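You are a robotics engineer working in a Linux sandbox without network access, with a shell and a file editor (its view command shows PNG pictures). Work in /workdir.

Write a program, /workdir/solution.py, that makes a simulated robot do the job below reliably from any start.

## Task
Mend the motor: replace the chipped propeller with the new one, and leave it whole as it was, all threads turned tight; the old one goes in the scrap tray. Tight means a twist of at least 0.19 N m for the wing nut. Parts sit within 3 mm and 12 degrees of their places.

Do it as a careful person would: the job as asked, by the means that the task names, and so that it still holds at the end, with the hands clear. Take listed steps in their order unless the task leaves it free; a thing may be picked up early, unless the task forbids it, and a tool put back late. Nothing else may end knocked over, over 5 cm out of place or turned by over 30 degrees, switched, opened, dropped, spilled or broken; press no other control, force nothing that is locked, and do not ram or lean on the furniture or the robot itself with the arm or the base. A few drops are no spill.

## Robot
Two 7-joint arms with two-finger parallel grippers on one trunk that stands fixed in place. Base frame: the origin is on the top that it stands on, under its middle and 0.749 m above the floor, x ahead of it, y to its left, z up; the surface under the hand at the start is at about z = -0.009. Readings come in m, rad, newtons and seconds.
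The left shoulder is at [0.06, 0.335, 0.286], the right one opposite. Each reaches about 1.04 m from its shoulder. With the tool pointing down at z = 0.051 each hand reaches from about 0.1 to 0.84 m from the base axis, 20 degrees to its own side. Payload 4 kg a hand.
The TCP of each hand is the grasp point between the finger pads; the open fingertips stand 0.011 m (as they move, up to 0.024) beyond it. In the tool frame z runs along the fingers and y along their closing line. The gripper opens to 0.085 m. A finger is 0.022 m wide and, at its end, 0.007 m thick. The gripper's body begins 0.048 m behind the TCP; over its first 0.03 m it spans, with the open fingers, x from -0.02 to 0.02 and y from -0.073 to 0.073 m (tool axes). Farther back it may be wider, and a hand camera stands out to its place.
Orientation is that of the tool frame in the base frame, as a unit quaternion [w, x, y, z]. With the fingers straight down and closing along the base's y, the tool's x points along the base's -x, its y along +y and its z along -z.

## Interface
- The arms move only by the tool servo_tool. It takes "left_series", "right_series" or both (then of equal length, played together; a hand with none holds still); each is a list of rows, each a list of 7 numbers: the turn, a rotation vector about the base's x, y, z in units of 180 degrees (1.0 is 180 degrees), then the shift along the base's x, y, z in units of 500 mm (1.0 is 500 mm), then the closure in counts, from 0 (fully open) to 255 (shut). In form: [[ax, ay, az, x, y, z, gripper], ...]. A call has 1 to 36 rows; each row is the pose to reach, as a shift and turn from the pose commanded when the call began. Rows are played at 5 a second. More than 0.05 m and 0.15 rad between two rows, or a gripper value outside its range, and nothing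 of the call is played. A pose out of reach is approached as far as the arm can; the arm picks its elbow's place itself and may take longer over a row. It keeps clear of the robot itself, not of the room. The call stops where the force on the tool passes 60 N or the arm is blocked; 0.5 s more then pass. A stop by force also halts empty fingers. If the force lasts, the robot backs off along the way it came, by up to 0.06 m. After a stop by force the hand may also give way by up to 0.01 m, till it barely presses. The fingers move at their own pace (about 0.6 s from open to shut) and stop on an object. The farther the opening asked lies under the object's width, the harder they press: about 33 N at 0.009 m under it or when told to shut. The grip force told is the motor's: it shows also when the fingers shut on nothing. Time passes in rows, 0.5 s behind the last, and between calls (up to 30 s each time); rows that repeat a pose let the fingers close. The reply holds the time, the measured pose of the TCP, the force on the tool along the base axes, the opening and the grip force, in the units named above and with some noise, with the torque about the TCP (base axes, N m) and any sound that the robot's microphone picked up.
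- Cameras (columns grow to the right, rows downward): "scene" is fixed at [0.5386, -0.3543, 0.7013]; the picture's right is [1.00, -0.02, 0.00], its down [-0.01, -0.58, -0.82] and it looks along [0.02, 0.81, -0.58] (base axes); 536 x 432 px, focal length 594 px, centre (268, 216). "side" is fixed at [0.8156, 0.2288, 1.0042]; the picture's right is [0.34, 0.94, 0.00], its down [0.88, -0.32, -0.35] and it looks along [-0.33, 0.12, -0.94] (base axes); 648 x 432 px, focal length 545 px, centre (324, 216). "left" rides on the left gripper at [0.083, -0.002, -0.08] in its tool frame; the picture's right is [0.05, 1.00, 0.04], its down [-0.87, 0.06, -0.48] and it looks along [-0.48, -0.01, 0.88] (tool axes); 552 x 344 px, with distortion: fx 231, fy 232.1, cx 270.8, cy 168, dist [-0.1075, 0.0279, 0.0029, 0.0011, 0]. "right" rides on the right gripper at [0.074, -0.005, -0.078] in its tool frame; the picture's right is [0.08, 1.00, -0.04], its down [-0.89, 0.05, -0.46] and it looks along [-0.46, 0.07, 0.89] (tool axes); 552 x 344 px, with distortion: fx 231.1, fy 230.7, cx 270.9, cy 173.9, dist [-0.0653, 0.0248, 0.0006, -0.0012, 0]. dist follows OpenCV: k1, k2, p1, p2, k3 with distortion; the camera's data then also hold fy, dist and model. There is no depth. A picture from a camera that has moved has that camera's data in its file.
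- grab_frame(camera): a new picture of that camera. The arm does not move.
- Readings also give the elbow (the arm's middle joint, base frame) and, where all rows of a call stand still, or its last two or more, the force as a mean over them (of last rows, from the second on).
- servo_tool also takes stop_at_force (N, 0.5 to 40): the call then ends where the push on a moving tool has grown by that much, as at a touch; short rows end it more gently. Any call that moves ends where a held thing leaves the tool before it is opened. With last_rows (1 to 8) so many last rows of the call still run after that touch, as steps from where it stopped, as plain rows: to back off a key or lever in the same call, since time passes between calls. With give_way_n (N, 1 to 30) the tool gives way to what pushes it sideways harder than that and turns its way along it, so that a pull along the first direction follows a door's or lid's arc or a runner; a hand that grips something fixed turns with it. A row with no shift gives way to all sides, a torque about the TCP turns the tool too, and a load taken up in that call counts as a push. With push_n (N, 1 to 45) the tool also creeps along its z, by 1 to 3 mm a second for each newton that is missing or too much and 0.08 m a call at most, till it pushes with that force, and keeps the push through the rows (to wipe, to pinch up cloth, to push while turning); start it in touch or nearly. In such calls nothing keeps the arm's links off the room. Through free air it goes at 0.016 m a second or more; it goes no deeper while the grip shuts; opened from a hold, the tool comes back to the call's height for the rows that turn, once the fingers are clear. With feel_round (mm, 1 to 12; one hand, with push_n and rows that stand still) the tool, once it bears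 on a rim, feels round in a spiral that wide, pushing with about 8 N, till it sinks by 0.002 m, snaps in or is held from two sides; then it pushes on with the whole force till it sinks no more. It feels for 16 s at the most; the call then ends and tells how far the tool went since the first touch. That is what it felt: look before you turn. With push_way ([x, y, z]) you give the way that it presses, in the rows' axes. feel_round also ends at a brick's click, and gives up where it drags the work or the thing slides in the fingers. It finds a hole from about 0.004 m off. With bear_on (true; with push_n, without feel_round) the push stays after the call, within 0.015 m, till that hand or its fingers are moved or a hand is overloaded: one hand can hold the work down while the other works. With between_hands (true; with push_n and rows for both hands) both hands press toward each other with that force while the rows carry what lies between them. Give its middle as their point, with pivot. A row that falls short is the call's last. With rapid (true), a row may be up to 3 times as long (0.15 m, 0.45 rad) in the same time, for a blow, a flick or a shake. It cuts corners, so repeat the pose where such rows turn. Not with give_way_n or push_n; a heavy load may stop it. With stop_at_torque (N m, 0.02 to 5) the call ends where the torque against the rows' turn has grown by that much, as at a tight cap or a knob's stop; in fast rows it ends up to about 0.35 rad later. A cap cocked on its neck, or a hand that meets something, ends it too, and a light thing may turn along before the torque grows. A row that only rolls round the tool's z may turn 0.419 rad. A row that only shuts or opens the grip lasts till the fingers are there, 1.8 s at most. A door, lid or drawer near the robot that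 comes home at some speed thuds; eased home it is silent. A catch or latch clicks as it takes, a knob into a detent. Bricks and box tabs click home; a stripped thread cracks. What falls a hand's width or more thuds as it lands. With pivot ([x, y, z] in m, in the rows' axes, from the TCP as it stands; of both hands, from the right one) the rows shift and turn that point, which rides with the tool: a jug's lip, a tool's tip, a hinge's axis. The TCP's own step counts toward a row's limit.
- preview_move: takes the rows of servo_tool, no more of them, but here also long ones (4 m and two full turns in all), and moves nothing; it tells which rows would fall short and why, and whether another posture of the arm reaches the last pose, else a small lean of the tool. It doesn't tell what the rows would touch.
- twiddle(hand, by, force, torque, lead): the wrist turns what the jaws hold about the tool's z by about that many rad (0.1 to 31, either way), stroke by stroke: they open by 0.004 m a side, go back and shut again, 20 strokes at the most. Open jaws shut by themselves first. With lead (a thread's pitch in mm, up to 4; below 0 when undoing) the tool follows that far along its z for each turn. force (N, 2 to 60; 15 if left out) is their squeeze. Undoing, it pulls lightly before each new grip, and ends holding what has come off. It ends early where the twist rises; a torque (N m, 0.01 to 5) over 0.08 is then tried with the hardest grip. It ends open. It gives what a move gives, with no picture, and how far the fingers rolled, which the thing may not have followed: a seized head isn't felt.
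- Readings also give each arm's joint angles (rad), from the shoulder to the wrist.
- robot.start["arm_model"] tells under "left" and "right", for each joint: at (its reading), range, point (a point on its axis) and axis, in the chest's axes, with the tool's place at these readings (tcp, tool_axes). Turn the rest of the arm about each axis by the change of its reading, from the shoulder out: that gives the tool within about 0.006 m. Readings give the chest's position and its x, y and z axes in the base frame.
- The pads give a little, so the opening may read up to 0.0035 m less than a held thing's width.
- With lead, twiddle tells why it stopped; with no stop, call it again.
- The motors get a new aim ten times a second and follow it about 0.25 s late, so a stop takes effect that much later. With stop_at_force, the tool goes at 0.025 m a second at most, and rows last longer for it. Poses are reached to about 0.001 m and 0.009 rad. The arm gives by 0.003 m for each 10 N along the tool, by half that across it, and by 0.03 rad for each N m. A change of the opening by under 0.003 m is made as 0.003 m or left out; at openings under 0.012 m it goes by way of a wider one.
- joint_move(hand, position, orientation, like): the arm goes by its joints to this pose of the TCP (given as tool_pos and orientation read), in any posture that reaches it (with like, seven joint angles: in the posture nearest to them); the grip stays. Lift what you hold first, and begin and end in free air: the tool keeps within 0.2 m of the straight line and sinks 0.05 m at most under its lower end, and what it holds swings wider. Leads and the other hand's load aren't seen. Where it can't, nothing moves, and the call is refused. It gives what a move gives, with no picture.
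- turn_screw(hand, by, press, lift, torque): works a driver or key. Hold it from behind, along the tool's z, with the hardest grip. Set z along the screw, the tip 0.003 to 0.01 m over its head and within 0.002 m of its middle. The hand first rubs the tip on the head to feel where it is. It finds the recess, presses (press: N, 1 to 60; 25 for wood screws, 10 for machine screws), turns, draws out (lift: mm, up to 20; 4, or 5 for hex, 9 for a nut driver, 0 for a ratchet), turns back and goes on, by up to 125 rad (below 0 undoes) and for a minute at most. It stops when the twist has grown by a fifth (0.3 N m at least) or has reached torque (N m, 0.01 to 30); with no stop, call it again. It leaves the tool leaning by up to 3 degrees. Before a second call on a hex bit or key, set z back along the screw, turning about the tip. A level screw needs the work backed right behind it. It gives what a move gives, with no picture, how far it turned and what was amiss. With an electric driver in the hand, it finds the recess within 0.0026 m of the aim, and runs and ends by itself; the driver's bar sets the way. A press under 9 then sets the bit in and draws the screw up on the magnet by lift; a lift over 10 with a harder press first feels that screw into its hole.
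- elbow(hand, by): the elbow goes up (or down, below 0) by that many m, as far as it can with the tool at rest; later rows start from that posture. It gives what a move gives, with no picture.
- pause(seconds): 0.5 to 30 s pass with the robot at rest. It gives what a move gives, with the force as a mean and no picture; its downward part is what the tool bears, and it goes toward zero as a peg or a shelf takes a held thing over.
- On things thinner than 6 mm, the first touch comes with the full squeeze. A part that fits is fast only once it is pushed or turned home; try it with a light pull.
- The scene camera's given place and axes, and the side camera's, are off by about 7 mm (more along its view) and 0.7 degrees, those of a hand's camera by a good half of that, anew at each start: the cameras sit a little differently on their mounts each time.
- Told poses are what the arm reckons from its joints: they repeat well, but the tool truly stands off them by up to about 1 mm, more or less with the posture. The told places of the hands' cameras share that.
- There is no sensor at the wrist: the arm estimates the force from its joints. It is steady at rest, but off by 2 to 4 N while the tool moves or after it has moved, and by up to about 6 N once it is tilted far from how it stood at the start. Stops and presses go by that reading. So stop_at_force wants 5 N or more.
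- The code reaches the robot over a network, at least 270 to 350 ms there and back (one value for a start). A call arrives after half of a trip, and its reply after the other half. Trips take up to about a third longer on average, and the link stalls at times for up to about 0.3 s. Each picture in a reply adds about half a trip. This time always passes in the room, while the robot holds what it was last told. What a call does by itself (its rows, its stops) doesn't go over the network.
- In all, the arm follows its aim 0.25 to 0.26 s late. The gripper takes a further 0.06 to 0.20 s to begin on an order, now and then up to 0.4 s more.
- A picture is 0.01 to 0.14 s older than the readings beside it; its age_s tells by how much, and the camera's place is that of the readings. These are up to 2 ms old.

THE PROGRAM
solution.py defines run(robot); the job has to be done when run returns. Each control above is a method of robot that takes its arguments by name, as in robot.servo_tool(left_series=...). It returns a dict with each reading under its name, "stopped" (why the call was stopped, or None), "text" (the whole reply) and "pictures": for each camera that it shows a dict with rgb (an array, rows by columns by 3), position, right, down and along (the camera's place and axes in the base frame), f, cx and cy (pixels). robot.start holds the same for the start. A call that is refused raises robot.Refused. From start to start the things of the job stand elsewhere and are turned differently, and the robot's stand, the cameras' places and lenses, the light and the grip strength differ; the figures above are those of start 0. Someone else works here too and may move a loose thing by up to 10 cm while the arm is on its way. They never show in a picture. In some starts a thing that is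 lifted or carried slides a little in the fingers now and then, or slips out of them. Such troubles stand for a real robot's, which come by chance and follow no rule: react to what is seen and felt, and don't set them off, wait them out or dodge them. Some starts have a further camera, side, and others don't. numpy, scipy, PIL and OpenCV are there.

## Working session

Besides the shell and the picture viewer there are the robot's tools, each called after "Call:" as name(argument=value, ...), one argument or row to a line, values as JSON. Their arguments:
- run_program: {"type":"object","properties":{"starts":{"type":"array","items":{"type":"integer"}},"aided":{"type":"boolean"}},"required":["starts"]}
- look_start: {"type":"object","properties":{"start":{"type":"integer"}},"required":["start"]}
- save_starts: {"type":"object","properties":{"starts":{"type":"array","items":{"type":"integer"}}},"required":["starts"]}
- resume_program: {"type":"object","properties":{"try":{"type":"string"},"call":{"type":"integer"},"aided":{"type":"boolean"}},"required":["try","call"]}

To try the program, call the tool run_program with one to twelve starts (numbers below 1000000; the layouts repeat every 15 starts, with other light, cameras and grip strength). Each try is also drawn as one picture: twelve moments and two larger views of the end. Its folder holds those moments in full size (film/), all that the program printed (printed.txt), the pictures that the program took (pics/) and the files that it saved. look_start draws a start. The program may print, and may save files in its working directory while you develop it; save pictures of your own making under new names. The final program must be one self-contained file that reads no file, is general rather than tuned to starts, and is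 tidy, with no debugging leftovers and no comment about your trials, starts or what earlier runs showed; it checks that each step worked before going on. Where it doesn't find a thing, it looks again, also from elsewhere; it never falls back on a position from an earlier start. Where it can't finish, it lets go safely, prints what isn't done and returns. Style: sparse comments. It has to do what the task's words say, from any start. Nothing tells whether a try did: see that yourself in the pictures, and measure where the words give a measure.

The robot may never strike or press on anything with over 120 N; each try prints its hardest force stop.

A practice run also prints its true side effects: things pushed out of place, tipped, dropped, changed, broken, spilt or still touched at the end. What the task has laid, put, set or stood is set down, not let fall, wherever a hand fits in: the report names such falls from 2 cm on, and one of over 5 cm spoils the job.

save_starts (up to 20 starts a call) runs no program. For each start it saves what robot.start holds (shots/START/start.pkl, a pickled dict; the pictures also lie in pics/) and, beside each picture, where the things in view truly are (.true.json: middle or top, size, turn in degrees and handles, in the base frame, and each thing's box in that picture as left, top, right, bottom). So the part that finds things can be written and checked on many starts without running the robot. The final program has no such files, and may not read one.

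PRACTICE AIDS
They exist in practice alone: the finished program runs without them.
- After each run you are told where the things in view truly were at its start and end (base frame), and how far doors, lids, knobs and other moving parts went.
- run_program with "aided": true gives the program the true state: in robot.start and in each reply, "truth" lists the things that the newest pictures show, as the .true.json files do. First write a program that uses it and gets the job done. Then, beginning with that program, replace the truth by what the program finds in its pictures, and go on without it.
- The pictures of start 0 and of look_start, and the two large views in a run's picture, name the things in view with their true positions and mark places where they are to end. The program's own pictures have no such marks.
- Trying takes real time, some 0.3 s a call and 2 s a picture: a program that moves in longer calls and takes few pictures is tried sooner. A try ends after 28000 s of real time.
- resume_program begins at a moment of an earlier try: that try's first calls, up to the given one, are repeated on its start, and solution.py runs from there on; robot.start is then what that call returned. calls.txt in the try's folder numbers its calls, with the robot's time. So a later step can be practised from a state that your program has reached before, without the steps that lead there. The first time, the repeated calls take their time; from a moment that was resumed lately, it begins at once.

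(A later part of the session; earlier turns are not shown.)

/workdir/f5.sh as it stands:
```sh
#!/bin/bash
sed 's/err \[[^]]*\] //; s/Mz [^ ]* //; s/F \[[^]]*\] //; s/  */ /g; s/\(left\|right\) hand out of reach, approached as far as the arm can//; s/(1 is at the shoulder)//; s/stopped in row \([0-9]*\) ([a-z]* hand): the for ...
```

Call:
run_program(
  starts=[420,421,422,423,424,425,426,427,428,429,431,432],
  aided=true,
)

```text
start 420: the program ran to its end; ended at 698 s after 287 calls; force stops 0; side effects: none; picture: runs/063_start420/film.png
truly, at the start (base frame, m): new propeller middle [0.381, 0.322, 0.008], turned -70.0 degrees; zinc anode washer middle [0.505, 0.412, 0.099], turned 46.0 degrees; wing nut middle [0.505, 0.412, 0.114], turned 46.0 degrees; chipped propeller middle [0.505, 0.412, 0.078], turned 46.0 degrees; scrap tray top [0.649, 0.559, -0.006], turned 54.0 degrees; leaflet middle [0.399, 0.677, 0.123], turned 47.0 degrees; yellow plug middle [0.092, 0.183, -0.002], turned 9.0 degrees
truly, at the end (base frame, m): new propeller middle [0.381, 0.322, 0.008], turned -70.0 degrees; zinc anode washer middle [0.615, 0.287, -0.005], turned -172.0 degrees; wing nut middle [0.417, 0.516, 0.002], turned 19.0 degrees; chipped propeller middle [0.505, 0.412, 0.078], turned 46.0 degrees; scrap tray top [0.649, 0.559, -0.006], turned 54.0 degrees; leaflet middle [0.399, 0.677, 0.123], turned 47.0 degrees; scrap tray middle [0.649, 0.559, 0.002], turned 54.0 degrees
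The washer is not where it should be; looking for it.
The washer is not where it should be; looking for it.
The washer is not where it should be; looking for it.
OK washer
The wing nut is not where it should be; looking for it.
The wing nut is not where it should be; looking for it.
The wing nut is not where it should be; looking for it.
The wing nut is not where it should be; looking for it.
The wing nut is not where it should be; looking for it.
The wing nut is not where it should be; looking for it.
END the wing nut keeps getting away

start 421: the program ran to its end; ended at 611 s after 277 calls; force stops 0; side effects: none; picture: runs/063_start421/film.png
truly, at the start (base frame, m): new propeller middle [0.288, 0.158, 0.009], turned -179.0 degrees; zinc anode washer middle [0.444, 0.307, 0.1], turned 44.0 degrees; wing nut middle [0.444, 0.307, 0.117], turned -48.0 degrees; chipped propeller middle [0.444, 0.307, 0.079], turned 44.0 degrees; scrap tray top [0.601, 0.43, -0.005], turned 26.0 degrees; leaflet middle [0.257, 0.589, 0.124], turned 49.0 degrees; scrap tray middle [0.601, 0.43, 0.003], turned 26.0 degrees
truly, at the end (base frame, m): new propeller middle [0.288, 0.158, 0.009], turned -179.0 degrees; zinc anode washer middle [0.404, 0.263, 0.085], turned 37.0 degrees; wing nut middle [0.454, 0.147, 0.002], turned 60.0 degrees; chipped propeller middle [0.444, 0.307, 0.079], turned 44.0 degrees; scrap tray top [0.601, 0.43, -0.005], turned 26.0 degrees; yellow plug middle [-0.058, 0.102, 0.0], turned 92.0 degrees
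The washer is not where it should be; looking for it.
The washer is not where it should be; looking for it.
The washer is not where it should be; looking for it.
The washer is not where it should be; looking for it.
END the arm cannot reach
END the arm cannot reach

start 422: the program ran to its end; ended at 1804 s after 716 calls; force stops 0; side effects: none; picture: runs/063_start422/film.png
truly, at the start (base frame, m): new propeller middle [0.257, 0.358, 0.008], turned 137.0 degrees; zinc anode washer middle [0.467, 0.462, 0.1], turned 50.0 degrees; wing nut middle [0.467, 0.462, 0.118], turned -19.0 degrees; chipped propeller middle [0.467, 0.462, 0.078], turned 50.0 degrees; scrap tray top [0.575, 0.6, -0.005], turned 31.0 degrees
truly, at the end (base frame, m): new propeller middle [0.257, 0.358, 0.008], turned 137.0 degrees; zinc anode washer middle [0.557, 0.327, -0.004], turned -115.0 degrees; wing nut middle [0.514, 0.493, 0.014], turned -111.0 degrees; chipped propeller middle [0.466, 0.461, 0.078], turned 51.0 degrees; scrap tray top [0.576, 0.601, -0.005], turned 30.0 degrees; scrap tray middle [0.576, 0.601, 0.002], turned 30.0 degrees; leaflet middle [0.225, 0.701, 0.124], turned 56.0 degrees
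The washer is not where it should be; looking for it.
The washer is not where it should be; looking for it.
The washer is not where it should be; looking for it.
OK washer
The wing nut is not where it should be; looking for it.
The wing nut is not where it should be; looking for it.
The wing nut is not where it should be; looking for it.
The wing nut is not where it should be; looking for it.
The wing nut is not where it should be; looking for it.
The wing nut is not where it should be; looking for it.
END the wing nut keeps getting away

start 423: the program ran to its end; ended at 986 s after 450 calls; force stops 0; side effects: none; picture: runs/063_start423/film.png
truly, at the start (base frame, m): new propeller middle [0.281, 0.29, 0.011], turned -41.0 degrees; zinc anode washer middle [0.5, 0.37, 0.103], turned 44.0 degrees; wing nut middle [0.5, 0.37, 0.118], turned 44.0 degrees; chipped propeller middle [0.5, 0.37, 0.081], turned 44.0 degrees; scrap tray top [0.621, 0.512, -0.002], turned 33.0 degrees; leaflet middle [0.36, 0.656, 0.127], turned 31.0 degrees; scrap tray middle [0.621, 0.512, 0.005], turned 33.0 degrees
truly, at the end (base frame, m): new propeller middle [0.281, 0.29, 0.011], turned -41.0 degrees; zinc anode washer middle [0.591, 0.23, -0.001], turned 69.0 degrees; wing nut middle [0.514, 0.251, 0.005], turned 128.0 degrees; chipped propeller middle [0.5, 0.37, 0.081], turned 39.0 degrees; scrap tray top [0.622, 0.513, -0.002], turned 33.0 degrees; scrap tray middle [0.622, 0.513, 0.005], turned 33.0 degrees
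The wing nut is not where it should be; looking for it.
The washer is not where it should be; looking for it.
The washer is not where it should be; looking for it.
The washer is not where it should be; looking for it.
OK washer
The wing nut is not where it should be; looking for it.
The wing nut is not where it should be; looking for it.
The wing nut is not where it should be; looking for it.
The wing nut is not where it should be; looking for it.
The wing nut is not where it should be; looking for it.
The wing nut is not where it should be; looking for it.
END the wing nut keeps getting away

start 424: the program ran to its end; ended at 1058 s after 486 calls; force stops 1, the hardest at 60 N; side effects: none; picture: runs/063_start424/film.png
truly, at the start (base frame, m): new propeller middle [0.478, 0.155, 0.01], turned -42.0 degrees; zinc anode washer middle [0.531, 0.378, 0.101], turned 43.0 degrees; wing nut middle [0.531, 0.378, 0.117], turned -139.0 degrees; chipped propeller middle [0.531, 0.378, 0.08], turned 43.0 degrees; scrap tray top [0.667, 0.496, -0.004], turned 50.0 degrees; leaflet middle [0.368, 0.677, 0.126], turned 45.0 degrees
truly, at the end (base frame, m): new propeller middle [0.426, 0.144, 0.01], turned -43.0 degrees; zinc anode washer middle [0.48, 0.393, 0.009], turned -115.0 degrees; wing nut middle [0.616, 0.244, 0.003], turned 120.0 degrees; chipped propeller middle [0.532, 0.379, 0.08], turned 46.0 degrees; scrap tray top [0.667, 0.496, -0.004], turned 50.0 degrees; scrap tray middle [0.667, 0.496, 0.004], turned 50.0 degrees
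The washer is not where it should be; looking for it.
The washer is not where it should be; looking for it.
END the arm was stopped: stopped in row 6 (left hand): the force on the tool passed its limit at 60 N (the readings are from after the stop); the commanded pose is now the measured one
The wing nut is not where it should be; looking for it.
The wing nut is not where it should be; looking for it.
The wing nut is not where it should be; looking for it.
The wing nut is not where it should be; looking for it.
OK wing nut

start 425: the program ran to its end; ended at 472 s after 219 calls; force stops 2, the hardest at 66 N; side effects: none; picture: runs/063_start425/film.png
truly, at the start (base frame, m): new propeller middle [0.423, 0.225, 0.012], turned -171.0 degrees; zinc anode washer middle [0.467, 0.446, 0.104], turned 52.0 degrees; wing nut middle [0.467, 0.446, 0.119], turned 52.0 degrees; chipped propeller middle [0.467, 0.446, 0.082], turned 52.0 degrees; scrap tray top [0.595, 0.593, -0.001], turned 60.0 degrees; leaflet middle [0.231, 0.627, 0.128], turned 38.0 degrees
truly, at the end (base frame, m): new propeller middle [0.423, 0.225, 0.012], turned -171.0 degrees; zinc anode washer middle [0.517, 0.436, 0.012], turned 56.0 degrees; wing nut middle [0.557, 0.311, 0.006], turned 120.0 degrees; chipped propeller middle [0.468, 0.446, 0.082], turned 57.0 degrees; scrap tray top [0.595, 0.593, -0.001], turned 60.0 degrees; scrap tray middle [0.595, 0.593, 0.006], turned 60.0 degrees
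The washer is not where it should be; looking for it.
The washer is not where it should be; looking for it.
END the arm cannot reach
END the arm cannot reach

start 426: the program ran to its end; ended at 435 s after 195 calls; force stops 0; side effects: none; picture: runs/063_start426/film.png
truly, at the start (base frame, m): new propeller middle [0.244, -0.323, 0.016], turned 113.0 degrees; zinc anode washer middle [0.209, -0.601, 0.108], turned -88.0 degrees; wing nut middle [0.209, -0.601, 0.126], turned -119.0 degrees; chipped propeller middle [0.209, -0.601, 0.086], turned -88.0 degrees; scrap tray top [0.214, -0.81, 0.002], turned -96.0 degrees; scrap tray middle [0.214, -0.81, 0.01], turned -96.0 degrees; yellow plug middle [0.396, -0.124, 0.007], turned -134.0 degrees
truly, at the end (base frame, m): new propeller middle [0.244, -0.323, 0.016], turned 113.0 degrees; zinc anode washer middle [0.277, -0.571, 0.016], turned -163.0 degrees; wing nut middle [0.323, -0.471, 0.01], turned 179.0 degrees; chipped propeller middle [0.209, -0.601, 0.086], turned -88.0 degrees; scrap tray top [0.214, -0.81, 0.002], turned -96.0 degrees; leaflet middle [0.487, -0.519, 0.132], turned -95.0 degrees; scrap tray middle [0.214, -0.81, 0.01], turned -96.0 degrees
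The washer is not where it should be; looking for it.
END the arm cannot reach
END the arm cannot reach

start 427: the program ran to its end; ended at 1030 s after 456 calls; force stops 0; side effects: none; picture: runs/063_start427/film.png
truly, at the start (base frame, m): new propeller middle [0.492, 0.188, 0.012], turned -152.0 degrees; zinc anode washer middle [0.468, 0.384, 0.104], turned 47.0 degrees; wing nut middle [0.468, 0.384, 0.119], turned 47.0 degrees; chipped propeller middle [0.468, 0.384, 0.082], turned 47.0 degrees; scrap tray top [0.585, 0.554, -0.001], turned 60.0 degrees; leaflet middle [0.315, 0.633, 0.128], turned 57.0 degrees; scrap tray middle [0.585, 0.554, 0.006], turned 60.0 degrees
truly, at the end (base frame, m): new propeller middle [0.492, 0.188, 0.012], turned -152.0 degrees; zinc anode washer middle [0.414, 0.381, 0.012], turned -126.0 degrees; wing nut middle [0.612, 0.302, 0.006], turned 150.0 degrees; chipped propeller middle [0.468, 0.384, 0.082], turned 47.0 degrees; scrap tray top [0.588, 0.559, -0.001], turned 57.0 degrees; scrap tray middle [0.588, 0.559, 0.006], turned 57.0 degrees
The washer is not where it should be; looking for it.
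The washer is not where it should be; looking for it.
The washer is not where it should be; looking for it.
The washer is not where it should be; looking for it.
The washer is not where it should be; looking for it.
END the arm was stopped: stopped in row 8 (left hand): the arm was blocked; the commanded pose is now the measured one
The wing nut is not where it should be; looking for it.
The wing nut is not where it should be; looking for it.
The wing nut is not where it should be; looking for it.
The wing nut is not where it should be; looking for it.
The wing nut is not where it should be; looking for it.
The wing nut is not where it should be; looking for it.
END the wing nut keeps getting away

start 428: the program ran to its end; ended at 670 s after 300 calls; force stops 0; side effects: none; picture: runs/063_start428/film.png
truly, at the start (base frame, m): new propeller middle [0.339, 0.211, 0.009], turned 15.0 degrees; zinc anode washer middle [0.498, 0.416, 0.1], turned 48.0 degrees; wing nut middle [0.498, 0.416, 0.118], turned -72.0 degrees; chipped propeller middle [0.498, 0.416, 0.079], turned 48.0 degrees; scrap tray top [0.606, 0.558, -0.005], turned 53.0 degrees; leaflet middle [0.209, 0.585, 0.124], turned 54.0 degrees; scrap tray middle [0.606, 0.558, 0.003], turned 53.0 degrees; yellow plug middle [0.096, 0.184, -0.001], turned -5.0 degrees
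truly, at the end (base frame, m): new propeller middle [0.339, 0.211, 0.009], turned 15.0 degrees; zinc anode washer middle [0.261, 0.332, -0.004], turned -162.0 degrees; wing nut middle [0.477, 0.486, 0.014], turned 111.0 degrees; chipped propeller middle [0.499, 0.415, 0.079], turned 46.0 degrees; scrap tray top [0.606, 0.558, -0.005], turned 53.0 degrees; scrap tray middle [0.606, 0.558, 0.003], turned 53.0 degrees; leaflet middle [0.209, 0.585, 0.124], turned 54.0 degrees
The washer is not where it should be; looking for it.
The washer is not where it should be; looking for it.
The washer is not where it should be; looking for it.
The washer is not where it should be; looking for it.
The washer is not where it should be; looking for it.
The washer is not where it should be; looking for it.
END the washer keeps getting away
The wing nut is not where it should be; looking for it.
END the arm cannot reach

start 429: the program ran to its end; ended at 405 s after 197 calls; force stops 1, the hardest at 90 N; side effects: none; picture: runs/063_start429/film.png
truly, at the start (base frame, m): new propeller middle [0.247, 0.198, 0.012], turned 92.0 degrees; zinc anode washer middle [0.437, 0.33, 0.104], turned 47.0 degrees; wing nut middle [0.437, 0.33, 0.121], turned 86.0 degrees; chipped propeller middle [0.437, 0.33, 0.082], turned 47.0 degrees; scrap tray top [0.554, 0.49, -0.001], turned 31.0 degrees; leaflet middle [0.228, 0.601, 0.128], turned 30.0 degrees; scrap tray middle [0.554, 0.49, 0.006], turned 31.0 degrees
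truly, at the end (base frame, m): new propeller middle [0.247, 0.198, 0.012], turned 92.0 degrees; zinc anode washer middle [0.536, 0.364, 0.008], turned 152.0 degrees; wing nut middle [0.437, 0.171, 0.006], turned 60.0 degrees; chipped propeller middle [0.437, 0.33, 0.082], turned 47.0 degrees; scrap tray top [0.556, 0.491, -0.001], turned 32.0 degrees; leaflet middle [0.228, 0.601, 0.128], turned 30.0 degrees; scrap tray middle [0.556, 0.491, 0.006], turned 32.0 degrees
The washer is not where it should be; looking for it.
The washer is not where it should be; looking for it.
The washer is not where it should be; looking for it.
END the arm was stopped: stopped in row 4 (left hand): the force on the tool passed its limit at 90 N (the readings are from after the stop); the commanded pose is now the measured one

start 431: the program ran to its end; ended at 1641 s after 636 calls; force stops 0; side effects: none; picture: runs/063_start431/film.png
truly, at the start (base frame, m): new propeller middle [0.158, -0.123, 0.015], turned 176.0 degrees; zinc anode washer middle [0.23, -0.372, 0.107], turned -84.0 degrees; wing nut middle [0.23, -0.372, 0.122], turned -84.0 degrees; chipped propeller middle [0.23, -0.372, 0.085], turned -84.0 degrees; scrap tray top [0.275, -0.565, 0.002], turned -93.0 degrees; leaflet middle [0.516, -0.246, 0.131], turned -80.0 degrees; scrap tray middle [0.275, -0.565, 0.009], turned -93.0 degrees; yellow plug middle [0.367, 0.099, 0.006], turned -104.0 degrees
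truly, at the end (base frame, m): new propeller middle [0.158, -0.123, 0.015], turned 176.0 degrees; zinc anode washer middle [0.262, -0.399, 0.021], turned 56.0 degrees; wing nut middle [0.324, -0.229, 0.009], turned -27.0 degrees; chipped propeller middle [0.23, -0.372, 0.085], turned -85.0 degrees; scrap tray top [0.275, -0.565, 0.002], turned -93.0 degrees; leaflet middle [0.516, -0.246, 0.131], turned -80.0 degrees; yellow plug middle [0.367, 0.099, 0.006], turned -104.0 degrees
The wing nut is not where it should be; looking for it.
The washer is not where it should be; looking for it.
The washer is not where it should be; looking for it.
END the washer lies out of reach
The wing nut is not where it should be; looking for it.
The wing nut is not where it should be; looking for it.
The wing nut is not where it should be; looking for it.
The wing nut is not where it should be; looking for it.
The wing nut is not where it should be; looking for it.
The wing nut is not where it should be; looking for it.
END the wing nut keeps getting away

start 432: the program ran to its end; ended at 925 s after 401 calls; force stops 0; side effects: tp nut on the floor; picture: runs/063_start432/film.png
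truly, at the start (base frame, m): new propeller middle [0.289, 0.248, 0.011], turned -62.0 degrees; zinc anode washer middle [0.429, 0.416, 0.103], turned 51.0 degrees; wing nut middle [0.429, 0.416, 0.12], turned -42.0 degrees; chipped propeller middle [0.429, 0.416, 0.081], turned 51.0 degrees; scrap tray top [0.548, 0.584, -0.003], turned 38.0 degrees; scrap tray middle [0.548, 0.584, 0.005], turned 38.0 degrees; leaflet middle [0.175, 0.644, 0.127], turned 49.0 degrees
truly, at the end (base frame, m): 
The wing nut is not where it should be; looking for it.
The washer is not where it should be; looking for it.
The washer is not where it should be; looking for it.
The washer is not where it should be; looking for it.
OK washer
The wing nut is not where it should be; looking for it.
The wing nut is not where it should be; looking for it.
The wing nut is not where it should be; looking for it.
END the wing nut is nowhere in sight
```

```bash
cd /workdir && for s in 421 426 428; do echo "=== $s"; grep -n "STATE\|== " runs/063_start$s/log.txt | cut -c1-110 | tail -n 12; done; tail -n 42 runs/063_start421/log.txt | ./f5.sh 220
```

```text
=== 421
89:== take washer
95:== put washer
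98:STATE drop223 t=223.9 [ 0.609  0.302  0.515  2.014 -0.188  0.874  0.213]
109:== take washer
112:STATE drop321 t=321.3 [-0.038  0.398 -0.607  2.19   0.435  1.269  0.056]
115:== take washer
119:STATE drop359 t=359.2 [-0.138  0.274 -0.201  2.028  0.12   0.819 -0.887]
126:== take washer
129:STATE drop424 t=424.2 [ 0.876  0.74  -0.131  1.47   0.351  1.6   -2.833]
134:== take washer
169:STATE put_wing nut t=602.5 [-0.504 -0.086 -2.62   1.73  -0.042  1.337  1.676]
170:== take wing nut
=== 426
14:STATE park_wing nut t=52.6 [-0.862  0.182  0.246  2.128 -0.058  0.84   0.63 ]
15:== take wing nut
67:== put wing nut
77:STATE put_washer t=181.7 [-0.757  0.169 -0.291  2.142  0.061  0.836 -1.148]
78:== take washer
84:== put washer
87:STATE drop201 t=201.3 [-1.107  0.161 -0.281  2.155  0.056  0.831 -0.058]
90:== take washer
140:STATE put_wing nut t=418.4 [ 0.003  0.445  0.848  1.89  -0.361  1.035 -0.969]
141:== take wing nut
=== 428
129:STATE drop322 t=322.3 [ 0.094  0.461  0.194  2.375 -0.154  0.634  0.124]
133:== take washer
143:== put washer
146:STATE drop366 t=366.6 [ 0.77   0.302  0.925  2.33  -0.216  0.892  0.454]
150:== take washer
160:== put washer
163:STATE drop411 t=411.8 [ 0.264  0.192  0.278  2.314 -0.026  0.846  0.194]
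167:STATE put_wing nut t=434.8 [-0.185 -0.127 -0.152  2.313 -0.024  0.958 -2.058]
168:== take wing nut
178:== put wing nut
182:STATE drop463 t=463.0 [-0.545  0.483 -0.269  1.705  0.15   0.977 -0.136]
185:== take wing nut
 go t=466.3 p [0.0495 0.0528 0.1742] yaw -133.9 roll 2.41 lean [-5.9 5.6] open 0.0523 
again washer #57 [ 0.0366 0.0389 -0.0014] yaw 139.3 tilt 117.8 score 0.64 ERR [-367.4 -224.1 -86.4] yaw -77.7 tilt 12
 reach t=469.1 p [0.0442 0.0467 0.0723] yaw -134.0 roll 2.43 lean [-5.7 5.5] open 0.0523 
again washer #58 [ 0.0359 0.0386 -0.0014] yaw 141.5 tilt 127.2 score 0.49 ERR [-368.1 -224.4 -86.4] yaw -75.5 tilt 12
 reach t=471.3 p [0.0424 0.0454 0.0556] yaw -133.9 roll 2.44 lean [-5.6 5.6] open 0.0523 [": row 5 (row 5: the arm would meet the robot's body; short by 0.006 m and 0.0 rad)"]
 BLOCKED at 41.5
 go t=473.1 p [0.0475 0.0499 0.11 ] yaw -133.9 roll 2.42 lean [-5.7 5.5] open 0.0523 
 go t=474.9 p [0.0474 0.05 0.1746] yaw -133.9 roll 2.42 lean [-5.7 5.5] open 0.0523 
part_in washer #61 [-0.3843 0.0543 -0.0054] yaw 5.6 tilt 22.5 score 0.45 ERR [-788.3 -208.7 -90.4] yaw -31.4 tilt 12
part_in washer #61 [-0.303 -0.0464 0.02 ] yaw 43.4 tilt 119.4 score 0.74 ERR [-707. -309.4 -65. ] yaw 6.4 tilt 12
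part_in washer #64 [0.4277 0.3259 0.0242] yaw 2.2 tilt 24.8 score 0.40 ERR [ 23.7 62.9 -60.8] yaw -34.8 tilt 12
part_in washer #64 [ 0.0198 -0.0086 0.0171] yaw 88.8 tilt 119.9 score 0.70 ERR [-384.2 -271.6 -67.9] yaw 51.8 tilt 12
part_in washer #67 [-0.147 -0.0833 0.0204] yaw -1.5 tilt 0.0 score 0.50 ERR [-551. -346.3 -64.6] yaw -38.5 tilt 12
part_in washer #67 [ 0.0354 0.0402 -0.0014] yaw 138.1 tilt 113.1 score 0.79 ERR [-368.6 -222.8 -86.4] yaw -78.9 tilt 12
 go t=537.2 p [0.091 0.062 0.1751] yaw -41.8 roll -2.42 lean [-9.8 23.8] open 0.0209 
again washer #68 [ 0.035 0.0404 -0.0014] yaw 137.3 tilt 113.5 score 0.55 ERR [-369. -222.6 -86.4] yaw -79.7 tilt 12
 reach t=540.1 p [0.0682 0.0535 0.0713] yaw -41.9 roll -2.33 lean [-9.8 23.9] open 0.0209 
again washer #69 [ 0.0332 0.0385 -0.0014] yaw 133.7 tilt 119.9 score 0.39 ERR [-370.8 -224.5 -86.4] yaw -83.3 tilt 12
 reach t=542.2 p [0.0621 0.0506 0.0592] yaw -41.9 roll -2.31 lean [-9.8 23.9] open 0.0209 [": row 4 (row 4: the arm would meet the robot's body; short by 0.005 m and 0.0 rad)"]
 BLOCKED at 36.4
 go t=544.0 p [0.0847 0.0598 0.1086] yaw -41.9 roll -2.39 lean [-9.9 24. ] open 0.0209 
 go t=545.7 p [0.0841 0.0602 0.1747] yaw -41.9 roll -2.39 lean [-9.9 24. ] open 0.0209 
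part_in washer #72 [-0.3788 0.0557 0.0051] yaw -5.8 tilt 18.3 score 0.47 ERR [-782.8 -207.3 -79.9] yaw -42.8 tilt 12
part_in washer #72 [-0.3029 -0.0468 0.0195] yaw 42.9 tilt 119.8 score 0.79 ERR [-706.9 -309.8 -65.5] yaw 5.9 tilt 12
part_in washer #75 [0.4272 0.3232 0.0269] yaw 1.7 tilt 25.9 score 0.41 ERR [ 23.2 60.2 -58.1] yaw -35.3 tilt 12
part_in washer #75 [ 0.0188 -0.0084 0.0145] yaw 88.7 tilt 120.2 score 0.71 ERR [-385.2 -271.4 -70.5] yaw 51.7 tilt 12
part_in washer #78 [0.3025 0.1433 0.0027] yaw 9.8 tilt 28.5 score 0.46 ERR [-101.5 -119.7 -82.3] yaw -27.2 tilt 12
part_in washer #78 [-0.3063 -0.082 0.0022] yaw 42.9 tilt 81.7 score 0.83 ERR [-710.3 -345. -82.8] yaw 5.9 tilt 12
 go t=597.3 p [-0.1443 0.0658 0.3226] yaw -36.8 roll -1.56 lean [-0.1 -0.1] open 0.0403 [": row 1 (row 1: the arm would meet the robot's body; short by 0.009 m and 0.035 rad)"]
 go t=598.3 p [-0.1443 0.0658 0.3227] yaw -36.8 roll -1.56 lean [-0.1 -0.1] open 0.0403 [": row 1 (row 1: the arm would meet the robot's body; short by 0.012 m and 0.0 rad)"]
 go t=599.5 p [-0.1443 0.0658 0.3227] yaw -36.8 roll -1.56 lean [-0.1 -0.1] open 0.0403 [": row 1 (row 1: the arm would meet the robot's body; short by 0.009 m and 0.035 rad)"]
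 go t=600.5 p [-0.1443 0.0658 0.3227] yaw -36.8 roll -1.56 lean [-0.1 -0.1] open 0.0403 [": row 1 (row 1: the arm would meet the robot's body; short by 0.012 m and 0.0 rad)"]
 go t=601.5 p [-0.1443 0.0658 0.3227] yaw -36.8 roll -1.56 lean [-0.1 -0.1] open 0.0403 [": row 1 (row 1: the arm would meet the robot's body; short by 0.009 m and 0.035 rad)"]
 go t=602.5 p [-0.1443 0.0658 0.3227] yaw -36.8 roll -1.56 lean [-0.1 -0.1] open 0.0403 [": row 1 (row 1: the arm would meet the robot's body; short by 0.012 m and 0.0 rad)"]
STATE put_wing nut t=602.5 [-0.504 -0.086 -2.62 1.73 -0.042 1.337 1.676]
== take wing nut
 go t=604.1 p [-0.0842 0.074 0.3074] yaw -17.9 roll -1.37 lean [-0.1 0. ] open 0.0677 [": row 4 (row 4: the arm would meet the robot's body; short by 0.015 m and 0.087 rad)"]
 go t=605.3 p [-0.0952 0.0547 0.3074] yaw -17.8 roll -1.37 lean [-0.1 0.1] open 0.0677 [": row 2 (row 2: the arm would meet the robot's body; short by 0.017 m and 0.0 rad)"]
 go t=606.5 p [-0.0896 0.056 0.3064] yaw -16.1 roll -1.35 lean [-0.1 0.1] open 0.0677 [": row 2 (row 2: the arm would meet the robot's body; short by 0.021 m and 0.105 rad)"]
 go t=607.6 p [-0.0897 0.0559 0.3063] yaw -16.2 roll -1.35 lean [-0.1 0.1] open 0.0677 [": row 1 (row 1: the arm would meet the robot's body; short by 0.012 m and 0.0 rad)"]
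 go t=608.6 p [-0.0897 0.0559 0.3064] yaw -16.2 roll -1.35 lean [-0.1 0.1] open 0.0677 [": row 1 (row 1: the arm would meet the robot's body; short by 0.008 m and 0.035 rad)"]
 go t=609.6 p [-0.0897 0.056 0.3064] yaw -16.2 roll -1.35 lean [-0.1 0.1] open 0.0677 [": row 1 (row 1: the arm would meet the robot's body; short by 0.012 m and 0.0 rad)"]
```

```bash
cd /workdir && sed -n 96,134p runs/063_start421/log.txt | ./f5.sh 160; echo ======426;  sed -n 87,140p runs/063_start426/log.txt | ./f5.sh 200
```

```text
 go t=217.8 p [0.4081 0.2588 0.1744] yaw 168.3 roll 0.00 lean [0.1 0.1] open 0.0259 
 DROPPED t=222.5 p [0.4082 0.2589 0.1743] yaw 168.3 roll 0.00 lean [0.1 0.1] open 0.0 
STATE drop223 t=223.9 [ 0.609 0.302 0.515 2.014 -0.188 0.874 0.213]
part_in washer #23 [0.3092 0.5307 0.0133] yaw 2.0 tilt 19.5 score 0.39 ERR [-94.8 267.7 -71.7] yaw -35.0 tilt 12
part_in washer #23 [ 0.1131 0.3678 -0.0005] yaw 93.2 tilt 124.7 score 0.48 ERR [-290.9 104.8 -85.5] yaw 56.2 tilt 12
part_in washer #26 [0.2318 0.6312 0.0042] yaw -3.0 tilt 39.0 score 0.62 ERR [-172.2 368.2 -80.8] yaw -40.0 tilt 12
part_in washer #26 [0.3566 0.3973 0.0298] yaw 45.0 tilt 108.7 score 0.59 ERR [-47.4 134.3 -55.2] yaw 8.0 tilt 12
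part_in washer #29 [0.1791 0.6219 0.0127] yaw -3.2 tilt 34.3 score 0.41 ERR [-224.9 358.9 -72.3] yaw -40.2 tilt 12
part_in washer #29 [0.2904 0.1766 0.0003] yaw -4.6 tilt 91.7 score 0.56 ERR [-113.6 -86.4 -84.7] yaw -41.6 tilt 12
part_in washer #32 [0.3416 0.7482 0.0088] yaw -14.2 tilt 0.0 score 0.49 ERR [-62.4 485.2 -76.2] yaw -51.2 tilt 12
part_in washer #32 [0.3576 0.3956 0.0188] yaw 48.2 tilt 83.5 score 0.62 ERR [-46.4 132.6 -66.2] yaw 11.2 tilt 12
part_in washer #35 [0.311 0.5391 0.0075] yaw 1.2 tilt 28.4 score 0.44 ERR [-93. 276.1 -77.5] yaw -35.8 tilt 12
part_in washer #35 [0.195 0.3977 0.0245] yaw 36.2 tilt 101.3 score 0.74 ERR [-209. 134.7 -60.5] yaw -0.8 tilt 12
== take washer
 go t=321.3 p [0.2378 0.3397 0.1745] yaw 126.9 roll -0.99 lean [28.5 21. ] open 0.0521 
again washer #36 [0.193 0.3979 0.0245] yaw 27.2 tilt 113.0 score 0.41 ERR [-211. 134.9 -60.5] yaw -9.8 tilt 12
STATE drop321 t=321.3 [-0.038 0.398 -0.607 2.19 0.435 1.269 0.056]
part_in washer #39 [0.0813 0.8036 0.0244] yaw 4.2 tilt 0.0 score 0.49 ERR [-322.7 540.6 -60.6] yaw -32.8 tilt 12
part_in washer #39 [0.4192 0.3345 0.0189] yaw 135.7 tilt 72.2 score 0.63 ERR [ 15.2 71.5 -66.1] yaw -81.3 tilt 12
== take washer
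 JOINTS [-0.042 0.206 -0.035 1.264 0.007 1.667 -2.107] t=354.0 p [0.4599 0.3348 0.4202] yaw -58.8 roll 2.10 lean [-0. -0.3] open 0.0847 
 go t=359.2 p [0.4149 0.3303 0.1739] yaw -137.0 roll 0.75 lean [ 1.8 -1.9] open 0.0403 
again washer #40 [0.422 0.3339 0.0177] yaw 130.3 tilt 52.2 score 0.26 ERR [ 18. 70.9 -67.3] yaw -86.7 tilt 12
STATE drop359 t=359.2 [-0.138 0.274 -0.201 2.028 0.12 0.819 -0.887]
part_in washer #43 [0.3099 0.5325 0.0131] yaw 1.5 tilt 0.0 score 0.37 ERR [-94.1 269.5 -71.9] yaw -35.5 tilt 12
part_in washer #43 [0.3526 0.402 0.0212] yaw 41.5 tilt 111.0 score 0.46 ERR [-51.4 139. -63.8] yaw 4.5 tilt 12
part_in washer #46 [0.3072 0.5329 0.0121] yaw 2.8 tilt 30.0 score 0.46 ERR [-96.8 269.9 -72.9] yaw -34.2 tilt 12
part_in washer #46 [0.3581 0.3971 0.0337] yaw 42.5 tilt 105.7 score 0.57 ERR [-45.9 134.1 -51.3] yaw 5.5 tilt 12
part_in washer #49 [0.4146 0.6736 0.0328] yaw -1.7 tilt 0.0 score 0.46 ERR [ 10.6 410.6 -52.2] yaw -38.7 tilt 12
part_in washer #49 [0.3265 0.1692 0.0068] yaw 9.6 tilt 66.9 score 0.71 ERR [-77.5 -93.8 -78.2] yaw -27.4 tilt 12
== take washer
 go t=424.2 p [0.3386 0.09 0.1751] yaw -81.5 roll 2.43 lean [39.4 6.2] open 0.0523 
again washer #50 [0.3259 0.1698 0.0059] yaw 7.4 tilt 54.3 score 0.23 ERR [-78.1 -93.2 -79.1] yaw -29.6 tilt 12
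STATE drop424 t=424.2 [ 0.876 0.74 -0.131 1.47 0.351 1.6 -2.833]
part_in washer #53 [0.2051 0.1638 0.0051] yaw -8.3 tilt 0.0 score 0.35 ERR [-198.9 -99.2 -79.9] yaw -45.3 tilt 12
part_in washer #53 [0.0369 0.2819 0.0114] yaw -7.5 tilt 91.3 score 0.51 ERR [-367.1 18.9 -73.6] yaw -44.5 tilt 12
part_in washer #56 [0.31 0.5344 0.0148] yaw -3.7 tilt 31.5 score 0.50 ERR [-94. 271.4 -70.2] yaw -40.7 tilt 12
part_in washer #56 [ 0.037 0.0396 -0.0014] yaw 140.3 tilt 128.0 score 0.76 ERR [-367. -223.4 -86.4] yaw -76.7 tilt 12
== take washer
======426
STATE drop201 t=201.3 [-1.107 0.161 -0.281 2.155 0.056 0.831 -0.058]
part_in washer #21 [ 0.2809 -0.5601 0.0187] yaw -8.9 tilt 14.7 score 0.79 ERR [-0.1 -0.1 -0.3] yaw -16.9 tilt 165
part_in washer #21 [ 0.3343 -0.5982 0.0313] yaw 91.5 tilt 88.9 score 0.58 ERR [ 53.3 -38.2 12.3] yaw 83.5 tilt 165
== take washer
 go t=228.7 p [ 0.2833 -0.426 0.181 ] yaw 72.5 roll -1.47 lean [-62.6 1.3] open 0.0405 ['head pan, tilt: [-1.1, 1.002]']
again washer #22 [ 0.2821 -0.5604 0.0189] yaw -4.6 tilt 15.8 score 0.75 ERR [ 1.1 -0.4 -0.1] yaw -12.6 tilt 165
 reach t=231.9 p [ 0.2835 -0.4752 0.0625] yaw 72.5 roll -1.30 lean [-62.6 1.4] open 0.0405 ['head pan, tilt: [-1.1, 1.002]']
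again washer #23 [ 0.282 -0.5598 0.0156] yaw -9.7 tilt 0.0 score 0.79 ERR [ 1. 0.2 -3.4] yaw -17.7 tilt 165
 reach t=235.8 p [ 0.2831 -0.5227 0.0348] yaw 72.4 roll -1.16 lean [-62.4 1.4] open 0.0408 ['head pan, tilt: [-1.1, 1.002]']
again washer #24 [ 0.2822 -0.5614 0.0156] yaw -6.7 tilt 0.0 score 0.50 ERR [ 1.2 -1.4 -3.4] yaw -14.7 tilt 165
 eased t=242.0 p [ 0.2787 -0.5217 0.0343] yaw 71.6 roll -1.16 lean [-61.4 2.7] open 0.0304 ['head pan, tilt: [-1.1, 1.002]']
 closed t=243.5 p [ 0.2827 -0.5297 0.0329] yaw 72.2 roll -1.16 lean [-62.8 1.2] open 0.0 ['head pan, tilt: [-1.1, 1.002]']
 BLOCKED at -10.0
 go t=246.9 p [ 0.2828 -0.4851 0.0593] yaw 72.4 roll -1.28 lean [-62.5 1.1] open 0.0444 ['head pan, tilt: [-1.1, 1.002]']
 go t=249.3 p [ 0.2829 -0.485 0.1802] yaw 72.3 roll -1.28 lean [-62.4 1.1] open 0.0444 ['head pan, tilt: [-1.1, 1.002]']
part_in washer #27 [ 0.2783 -0.5675 0.0156] yaw 4.1 tilt 0.0 score 0.73 ERR [ 0.3 -1.5 -0.4] yaw -10.9 tilt 180
part_in washer #27 [ 0.2323 -0.5777 0.0253] yaw 138.7 tilt 95.0 score 0.46 ERR [-45.7 -11.7 9.3] yaw -56.3 tilt 180
 JOINTS [-0.796 0.211 0.058 1.258 -0.012 1.676 2.115] t=280.1 p [ 0.3283 -0.6271 0.4193] yaw -107.6 roll 2.10 lean [0.2 0.1] open 0.0852 ['head pan, tilt: [-1.1, 1.002]']
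 go t=285.2 p [ 0.2645 -0.5687 0.1814] yaw -175.9 roll 0.93 lean [ 0.4 -5.8] open 0.0399 ['head pan, tilt: [-1.1, 1.002]']
again washer #28 [ 0.2777 -0.5666 0.0156] yaw 1.7 tilt 0.0 score 0.61 ERR [-0.3 -0.6 -0.4] yaw -13.3 tilt 180
 reach t=288.0 p [ 0.2693 -0.5674 0.0919] yaw -175.8 roll 0.92 lean [ 0.6 -5.9] open 0.0399 ['head pan, tilt: [-1.1, 1.002]']
again washer #29 [ 0.278 -0.5664 0.0156] yaw -5.5 tilt 0.0 score 0.54 ERR [ 0. -0.4 -0.4] yaw -20.5 tilt 180
 reach t=290.8 p [ 0.2716 -0.5662 0.0699] yaw -175.6 roll 0.91 lean [ 0.5 -5.8] open 0.0399 TOUCH 7
 BLOCKED at 47.7
 go t=292.7 p [ 0.266 -0.5667 0.1246] yaw -175.8 roll 0.93 lean [ 0.4 -5.9] open 0.0399 ['head pan, tilt: [-1.1, 1.002]']
 go t=294.5 p [ 0.2659 -0.5667 0.181 ] yaw -175.8 roll 0.93 lean [ 0.4 -5.9] open 0.0399 ['head pan, tilt: [-1.1, 1.002]']
part_in washer #32 [ 0.2774 -0.5668 0.0156] yaw -9.2 tilt 0.0 score 0.73 ERR [-0.6 -0.8 -0.4] yaw -24.2 tilt 180
part_in washer #32 [ 0.527 -0.7926 0.0132] yaw 144.2 tilt 88.1 score 0.50 ERR [ 249. -226.6 -2.8] yaw -50.8 tilt 180
 go t=320.6 p [ 0.2979 -0.4422 0.1808] yaw 80.8 roll -1.29 lean [-59.3 9.7] open 0.0405 ['head pan, tilt: [-1.1, 1.002]']
again washer #33 [ 0.2782 -0.5662 0.0156] yaw -12.0 tilt 0.0 score 0.80 ERR [ 0.2 -0.2 -0.4] yaw -27.0 tilt 180
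 reach t=323.7 p [ 0.2909 -0.4892 0.0605] yaw 80.8 roll -1.13 lean [-59.3 9.7] open 0.0405 ['head pan, tilt: [-1.1, 1.002]']
again washer #34 [ 0.2786 -0.5659 0.0156] yaw -14.9 tilt 0.0 score 0.76 ERR [ 0.6 0.1 -0.4] yaw -29.9 tilt 180
 reach t=327.4 p [ 0.2835 -0.5359 0.0334] yaw 80.6 roll -0.99 lean [-59.3 10. ] open 0.0405 ['head pan, tilt: [-1.1, 1.002]']
again washer #35 [ 0.2784 -0.566 0.0156] yaw -15.0 tilt 0.0 score 0.68 ERR [ 0.4 0. -0.4] yaw -30.0 tilt 180
 eased t=330.0 p [ 0.2834 -0.5358 0.0332] yaw 80.8 roll -0.99 lean [-59.3 9.8] open 0.0284 ['head pan, tilt: [-1.1, 1.002]']
 closed t=331.4 p [ 0.2834 -0.5359 0.0332] yaw 80.8 roll -0.99 lean [-59.3 9.8] open 0.0 ['head pan, tilt: [-1.1, 1.002]']
 BLOCKED at -10.0
 go t=334.6 p [ 0.2914 -0.4884 0.0604] yaw 80.8 roll -1.13 lean [-59.3 9.6] open 0.0444 ['head pan, tilt: [-1.1, 1.002]']
 go t=337.0 p [ 0.2908 -0.4891 0.1814] yaw 80.7 roll -1.13 lean [-59.2 9.7] open 0.0444 ['head pan, tilt: [-1.1, 1.002]']
part_in washer #38 [ 0.2773 -0.5697 0.0156] yaw -5.4 tilt 0.0 score 0.72 ERR [-0.7 -0.7 -0.4] yaw -21.4 tilt 180
part_in washer #38 [ 0.2335 -0.5792 0.0253] yaw 132.4 tilt 95.1 score 0.48 ERR [-44.5 -10.2 9.3] yaw -63.6 tilt 180
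 go t=362.6 p [ 0.2772 -0.5691 0.1811] yaw -179.9 roll 0.83 lean [-0.1 0.2] open 0.0 ['head pan, tilt: [-1.1, 1.002]']
 go t=370.9 p [ 0.2773 -0.5697 0.0432] yaw -179.8 roll 0.83 lean [-0.1 0.2] open 0.0 TOUCH 36
 go t=373.7 p [ 0.2752 -0.5734 0.0434] yaw -178.6 roll 0.87 lean [3.6 0. ] open 0.0 ['head pan, tilt: [-1.1, 1.002]']
 go t=376.1 p [ 0.2657 -0.603 0.1805] yaw -179.9 roll 0.87 lean [-0.1 0.1] open 0.0 ['head pan, tilt: [-1.1, 1.002]']
part_in washer #41 [ 0.276 -0.5719 0.0156] yaw 11.5 tilt 0.0 score 0.74 ERR [-1. -0.9 -0.4] yaw -5.5 tilt 180
part_in washer #41 [ 0.4035 -0.4185 0.0066] yaw 87.0 tilt 72.0 score 0.59 ERR [126.5 152.5 -9.4] yaw 70.0 tilt 180
 go t=402.2 p [ 0.3088 -0.4775 0.18 ] yaw 67.8 roll -1.47 lean [-58.4 24.1] open 0.0408 ['head pan, tilt: [-1.1, 1.002]']
 go t=405.4 p [ 0.3685 -0.5484 0.1784] yaw 66.5 roll -1.42 lean [1.5 3.1] open 0.0405 ['head pan, tilt: [-1.1, 1.002]']
 go t=408.6 p [ 0.3089 -0.4775 0.1798] yaw 68.2 roll -1.47 lean [-58.1 23.8] open 0.0405 ['head pan, tilt: [-1.1, 1.002]']
 go t=411.9 p [ 0.3689 -0.5483 0.1785] yaw 67.0 roll -1.42 lean [1.1 3.3] open 0.0405 ['head pan, tilt: [-1.1, 1.002]']
 go t=415.1 p [ 0.3092 -0.4769 0.18 ] yaw 68.1 roll -1.47 lean [-58.1 23.9] open 0.0408 ['head pan, tilt: [-1.1, 1.002]']
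 go t=418.4 p [ 0.3694 -0.5475 0.1781] yaw 67.1 roll -1.42 lean [1.5 3.2] open 0.0405 ['head pan, tilt: [-1.1, 1.002]']
STATE put_wing nut t=418.4 [ 0.003 0.445 0.848 1.89 -0.361 1.035 -0.969]
```

```bash
cd /workdir && sed -i "s/| cut -c1/| sed \"s\/ \\\\['head pan[^]]*\\\\]'\\\\]\/\/\" | cut -c1/" f5.sh; cat f5.sh; for s in 424 425 429; do echo "=== $s"; grep -B5 -A1 "passed its limit" runs/063_start$s/log.txt | cut -c1-230; done; echo === 427; grep -B8 -A1 "was blocked" runs/063_start427/log.txt | cut -c1-230
```

```text
#!/bin/bash
sed 's/err \[[^]]*\] //; s/Mz [^ ]* //; s/F \[[^]]*\] //; s/  */ /g; s/\(left\|right\) hand out of reach, approached as far as the arm can//; s/(1 is at the shoulder)//; s/stopped in row \([0-9]*\) ([a-z]* hand): the force.*/TOUCH \1/' | sed "s/ \['head pan[^]]*\]'\]//" | cut -c1-${1:-200}
=== 424
again washer #70 [0.4794 0.3918 0.0097] yaw -1.9 tilt 0.0 score 0.59 ERR [-0.6 -0.2  0.7] yaw -68.9 tilt 0
   eased t=637.6 p [0.4604 0.3642 0.0263] err [-0.2  0.  -0.3] yaw -123.9 roll 0.89 lean [ 52.1 -35.2] F [-1.3  0.1  3.6] Mz -0.1 open 0.0276  
   closed t=639.0 p [0.4605 0.3642 0.0263] err [-0.1  0.  -0.3] yaw -123.9 roll 0.89 lean [ 52.1 -35.2] F [-1.2  0.1  3.5] Mz -0.1 open 0.0  
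   BLOCKED at -10.0
   go t=642.2 p [0.432  0.3235 0.051 ] err [-0.6 -0.3 -0.3] yaw -124.0 roll 0.99 lean [ 52.  -35.5] F [0.4 1.8 2.4] Mz -0.29 open 0.0447  
   go t=644.1 p [0.4373 0.3051 0.0849] err [0. 0. 0.] yaw -127.4 roll 0.98 lean [ 46.  -34.9] F [-2.8 -2.4  3.1] Mz -0.18 open 0.0447 stopped in row 6 (left hand): the force on the tool passed its limit at 60 N (the readings are f
STATE put_wing nut t=644.1 [ 1.478  1.112  0.965  2.302  0.663  0.26  -2.389]
=== 425
== take washer
   go t=309.2 p [0.5169 0.4351 0.1787] err [-0.3 -0.2  0.6] yaw -105.1 roll 1.08 lean [-0.3 -0. ] F [ 1.2 -2.5 -0.2] Mz 0.03 open 0.0404  
again washer #31 [0.5173 0.4351 0.0126] yaw 19.8 tilt 0.0 score 0.81 ERR [ 0.3 -0.9  0.6] yaw -36.2 tilt 0
   reach t=312.0 p [0.5196 0.4349 0.1143] err [ 2.3 -0.2 25.2] yaw -104.7 roll 1.08 lean [0.3 1.5] F [-5.  -6.7 49.5] Mz 0.32 open 0.0432  
again washer #32 [0.5175 0.4359 0.0126] yaw 25.7 tilt 0.0 score 0.64 ERR [ 0.5 -0.1  0.6] yaw -30.3 tilt 0
   reach t=313.9 p [0.5204 0.4359 0.1125] err [0. 0. 0.] yaw -104.2 roll 1.10 lean [0.4 2.2] F [ 0.3 -0.2  2.7] Mz 0.06 open 0.052 stopped in row 3 (left hand): the force on the tool passed its limit at 66 N (the readings are from
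   BLOCKED at 94.9
--
part_in washer #40 [0.5082 0.2497 0.0104] yaw 140.7 tilt 99.7 score 0.48 ERR [  -8.8 -186.3   -1.6] yaw 84.7 tilt 0
   go t=374.0 p [0.5167 0.4349 0.1777] err [-0.5 -0.5 -0.4] yaw -101.2 roll 1.15 lean [-0.3 -0.5] F [ 0.2 -1.6  1. ] Mz -0.02 open 0.0396  ['stops so far: 1, the hardest at 66 N']
again washer #41 [0.5175 0.4352 0.0126] yaw 25.5 tilt 0.0 score 0.81 ERR [ 0.5 -0.8  0.6] yaw -30.5 tilt 0
   reach t=376.8 p [0.5197 0.4357 0.1141] err [ 2.2  0.5 25. ] yaw -100.9 roll 1.15 lean [0.2 1. ] F [-3.9 -6.4 50.1] Mz 0.24 open 0.0424  ['stops so far: 1, the hardest at 66 N']
again washer #42 [0.5175 0.4356 0.0126] yaw 19.8 tilt 0.0 score 0.64 ERR [ 0.5 -0.4  0.6] yaw -36.2 tilt 0
   reach t=378.6 p [0.5207 0.4362 0.1129] err [0. 0. 0.] yaw -100.4 roll 1.16 lean [0.4 1.5] F [ 1.7 -1.   3.6] Mz 0.04 open 0.0528 stopped in row 3 (left hand): the force on the tool passed its limit at 63 N (the readings are fro
   BLOCKED at 95.9
=== 429
again washer #43 [0.3448 0.416  0.0283] yaw 47.2 tilt 93.7 score 0.85 ERR [-191.2   52.    20.3] yaw 75.2 tilt 90
   reach t=386.1 p [0.3417 0.4179 0.0404] err [-0.3 -0.3 -0.1] yaw 143.6 roll -0.94 lean [ -9.6 -13.1] F [ 0.1 -1.3  0.2] Mz 0.24 open 0.0403  
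again washer #44 [0.3448 0.4165 0.0283] yaw 46.1 tilt 94.9 score 0.51 ERR [-191.2   52.5   20.3] yaw 74.1 tilt 90
   eased t=392.0 p [0.3422 0.4178 0.0406] err [ 0.3 -0.8  0.1] yaw 143.5 roll -0.94 lean [ -9.6 -13. ] F [ 0.3 -0.4  0. ] Mz 0.08 open 0.03  
   closed t=393.2 p [0.3421 0.4179 0.0406] err [ 0.2 -0.7  0.1] yaw 143.2 roll -0.94 lean [ -9.8 -13.1] F [-0.1  0.5  1.8] Mz -0.52 open 0.03  
   go t=394.7 p [0.3416 0.4187 0.0436] err [0. 0. 0.] yaw 142.6 roll -0.96 lean [ -9.7 -11.8] F [ 3.7  1.  -3.9] Mz -0.21 open 0.03 stopped in row 4 (left hand): the force on the tool passed its limit at 90 N (the readings are fro
   go t=395.9 p [0.3416 0.4189 0.0438] err [0.  0.2 0. ] yaw 142.1 roll -0.96 lean [ -9.8 -11.3] F [ 2.   0.7 -0.9] Mz -0.02 open 0.0297 stopped in row 2 (left hand): the force on the tool changed by as much as was asked; the comm
=== 427
part_in washer #56 [0.281  0.4325 0.0319] yaw 44.7 tilt 94.8 score 0.46 ERR [-133.    51.5   19.9] yaw -9.3 tilt 0
   go t=555.9 p [0.362  0.2603 0.1781] err [ 0.4 -0.7  0.4] yaw -113.9 roll 1.38 lean [ 57.4 -25.7] F [3.2 0.2 1.4] Mz 0.49 open 0.0396  
again washer #57 [0.4147 0.3804 0.0122] yaw 4.3 tilt 0.0 score 0.48 ERR [ 0.7 -0.6  0.2] yaw -49.7 tilt 0
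   reach t=559.3 p [0.3813 0.3053 0.054 ] err [ 0.  -0.  -0.1] yaw -114.0 roll 1.23 lean [ 57.5 -25.8] F [ 2.2 -0.3  0.7] Mz 0.43 open 0.0396  
again washer #58 [0.4144 0.3801 0.0122] yaw 3.2 tilt 0.0 score 0.45 ERR [ 0.4 -0.9  0.2] yaw -50.8 tilt 0
   reach t=563.4 p [0.4013 0.3495 0.0289] err [ 0.3 -0.3 -0.2] yaw -114.1 roll 1.09 lean [ 57.3 -25.8] F [ 2.2 -1.1  0.4] Mz 0.33 open 0.0396  
again washer #59 [0.4147 0.3802 0.0122] yaw 3.3 tilt 0.0 score 0.32 ERR [ 0.7 -0.8  0.2] yaw -50.7 tilt 0
STATE drop563 t=563.4 [ 1.342  1.267  0.737  2.222  0.649  0.426 -2.683]
   go t=566.4 p [0.4179 0.3225 0.1005] err [0. 0. 0.] yaw -117.6 roll 1.11 lean [ 48.9 -27.9] F [ 2.4 -0.9  5. ] Mz 0.29 open 0.0363 stopped in row 8 (left hand): the arm was blocked; the commanded pose is now the measured one ['s
STATE put_wing nut t=566.4 [ 1.372  0.956  0.841  2.286  0.745  0.452 -2.534]
```

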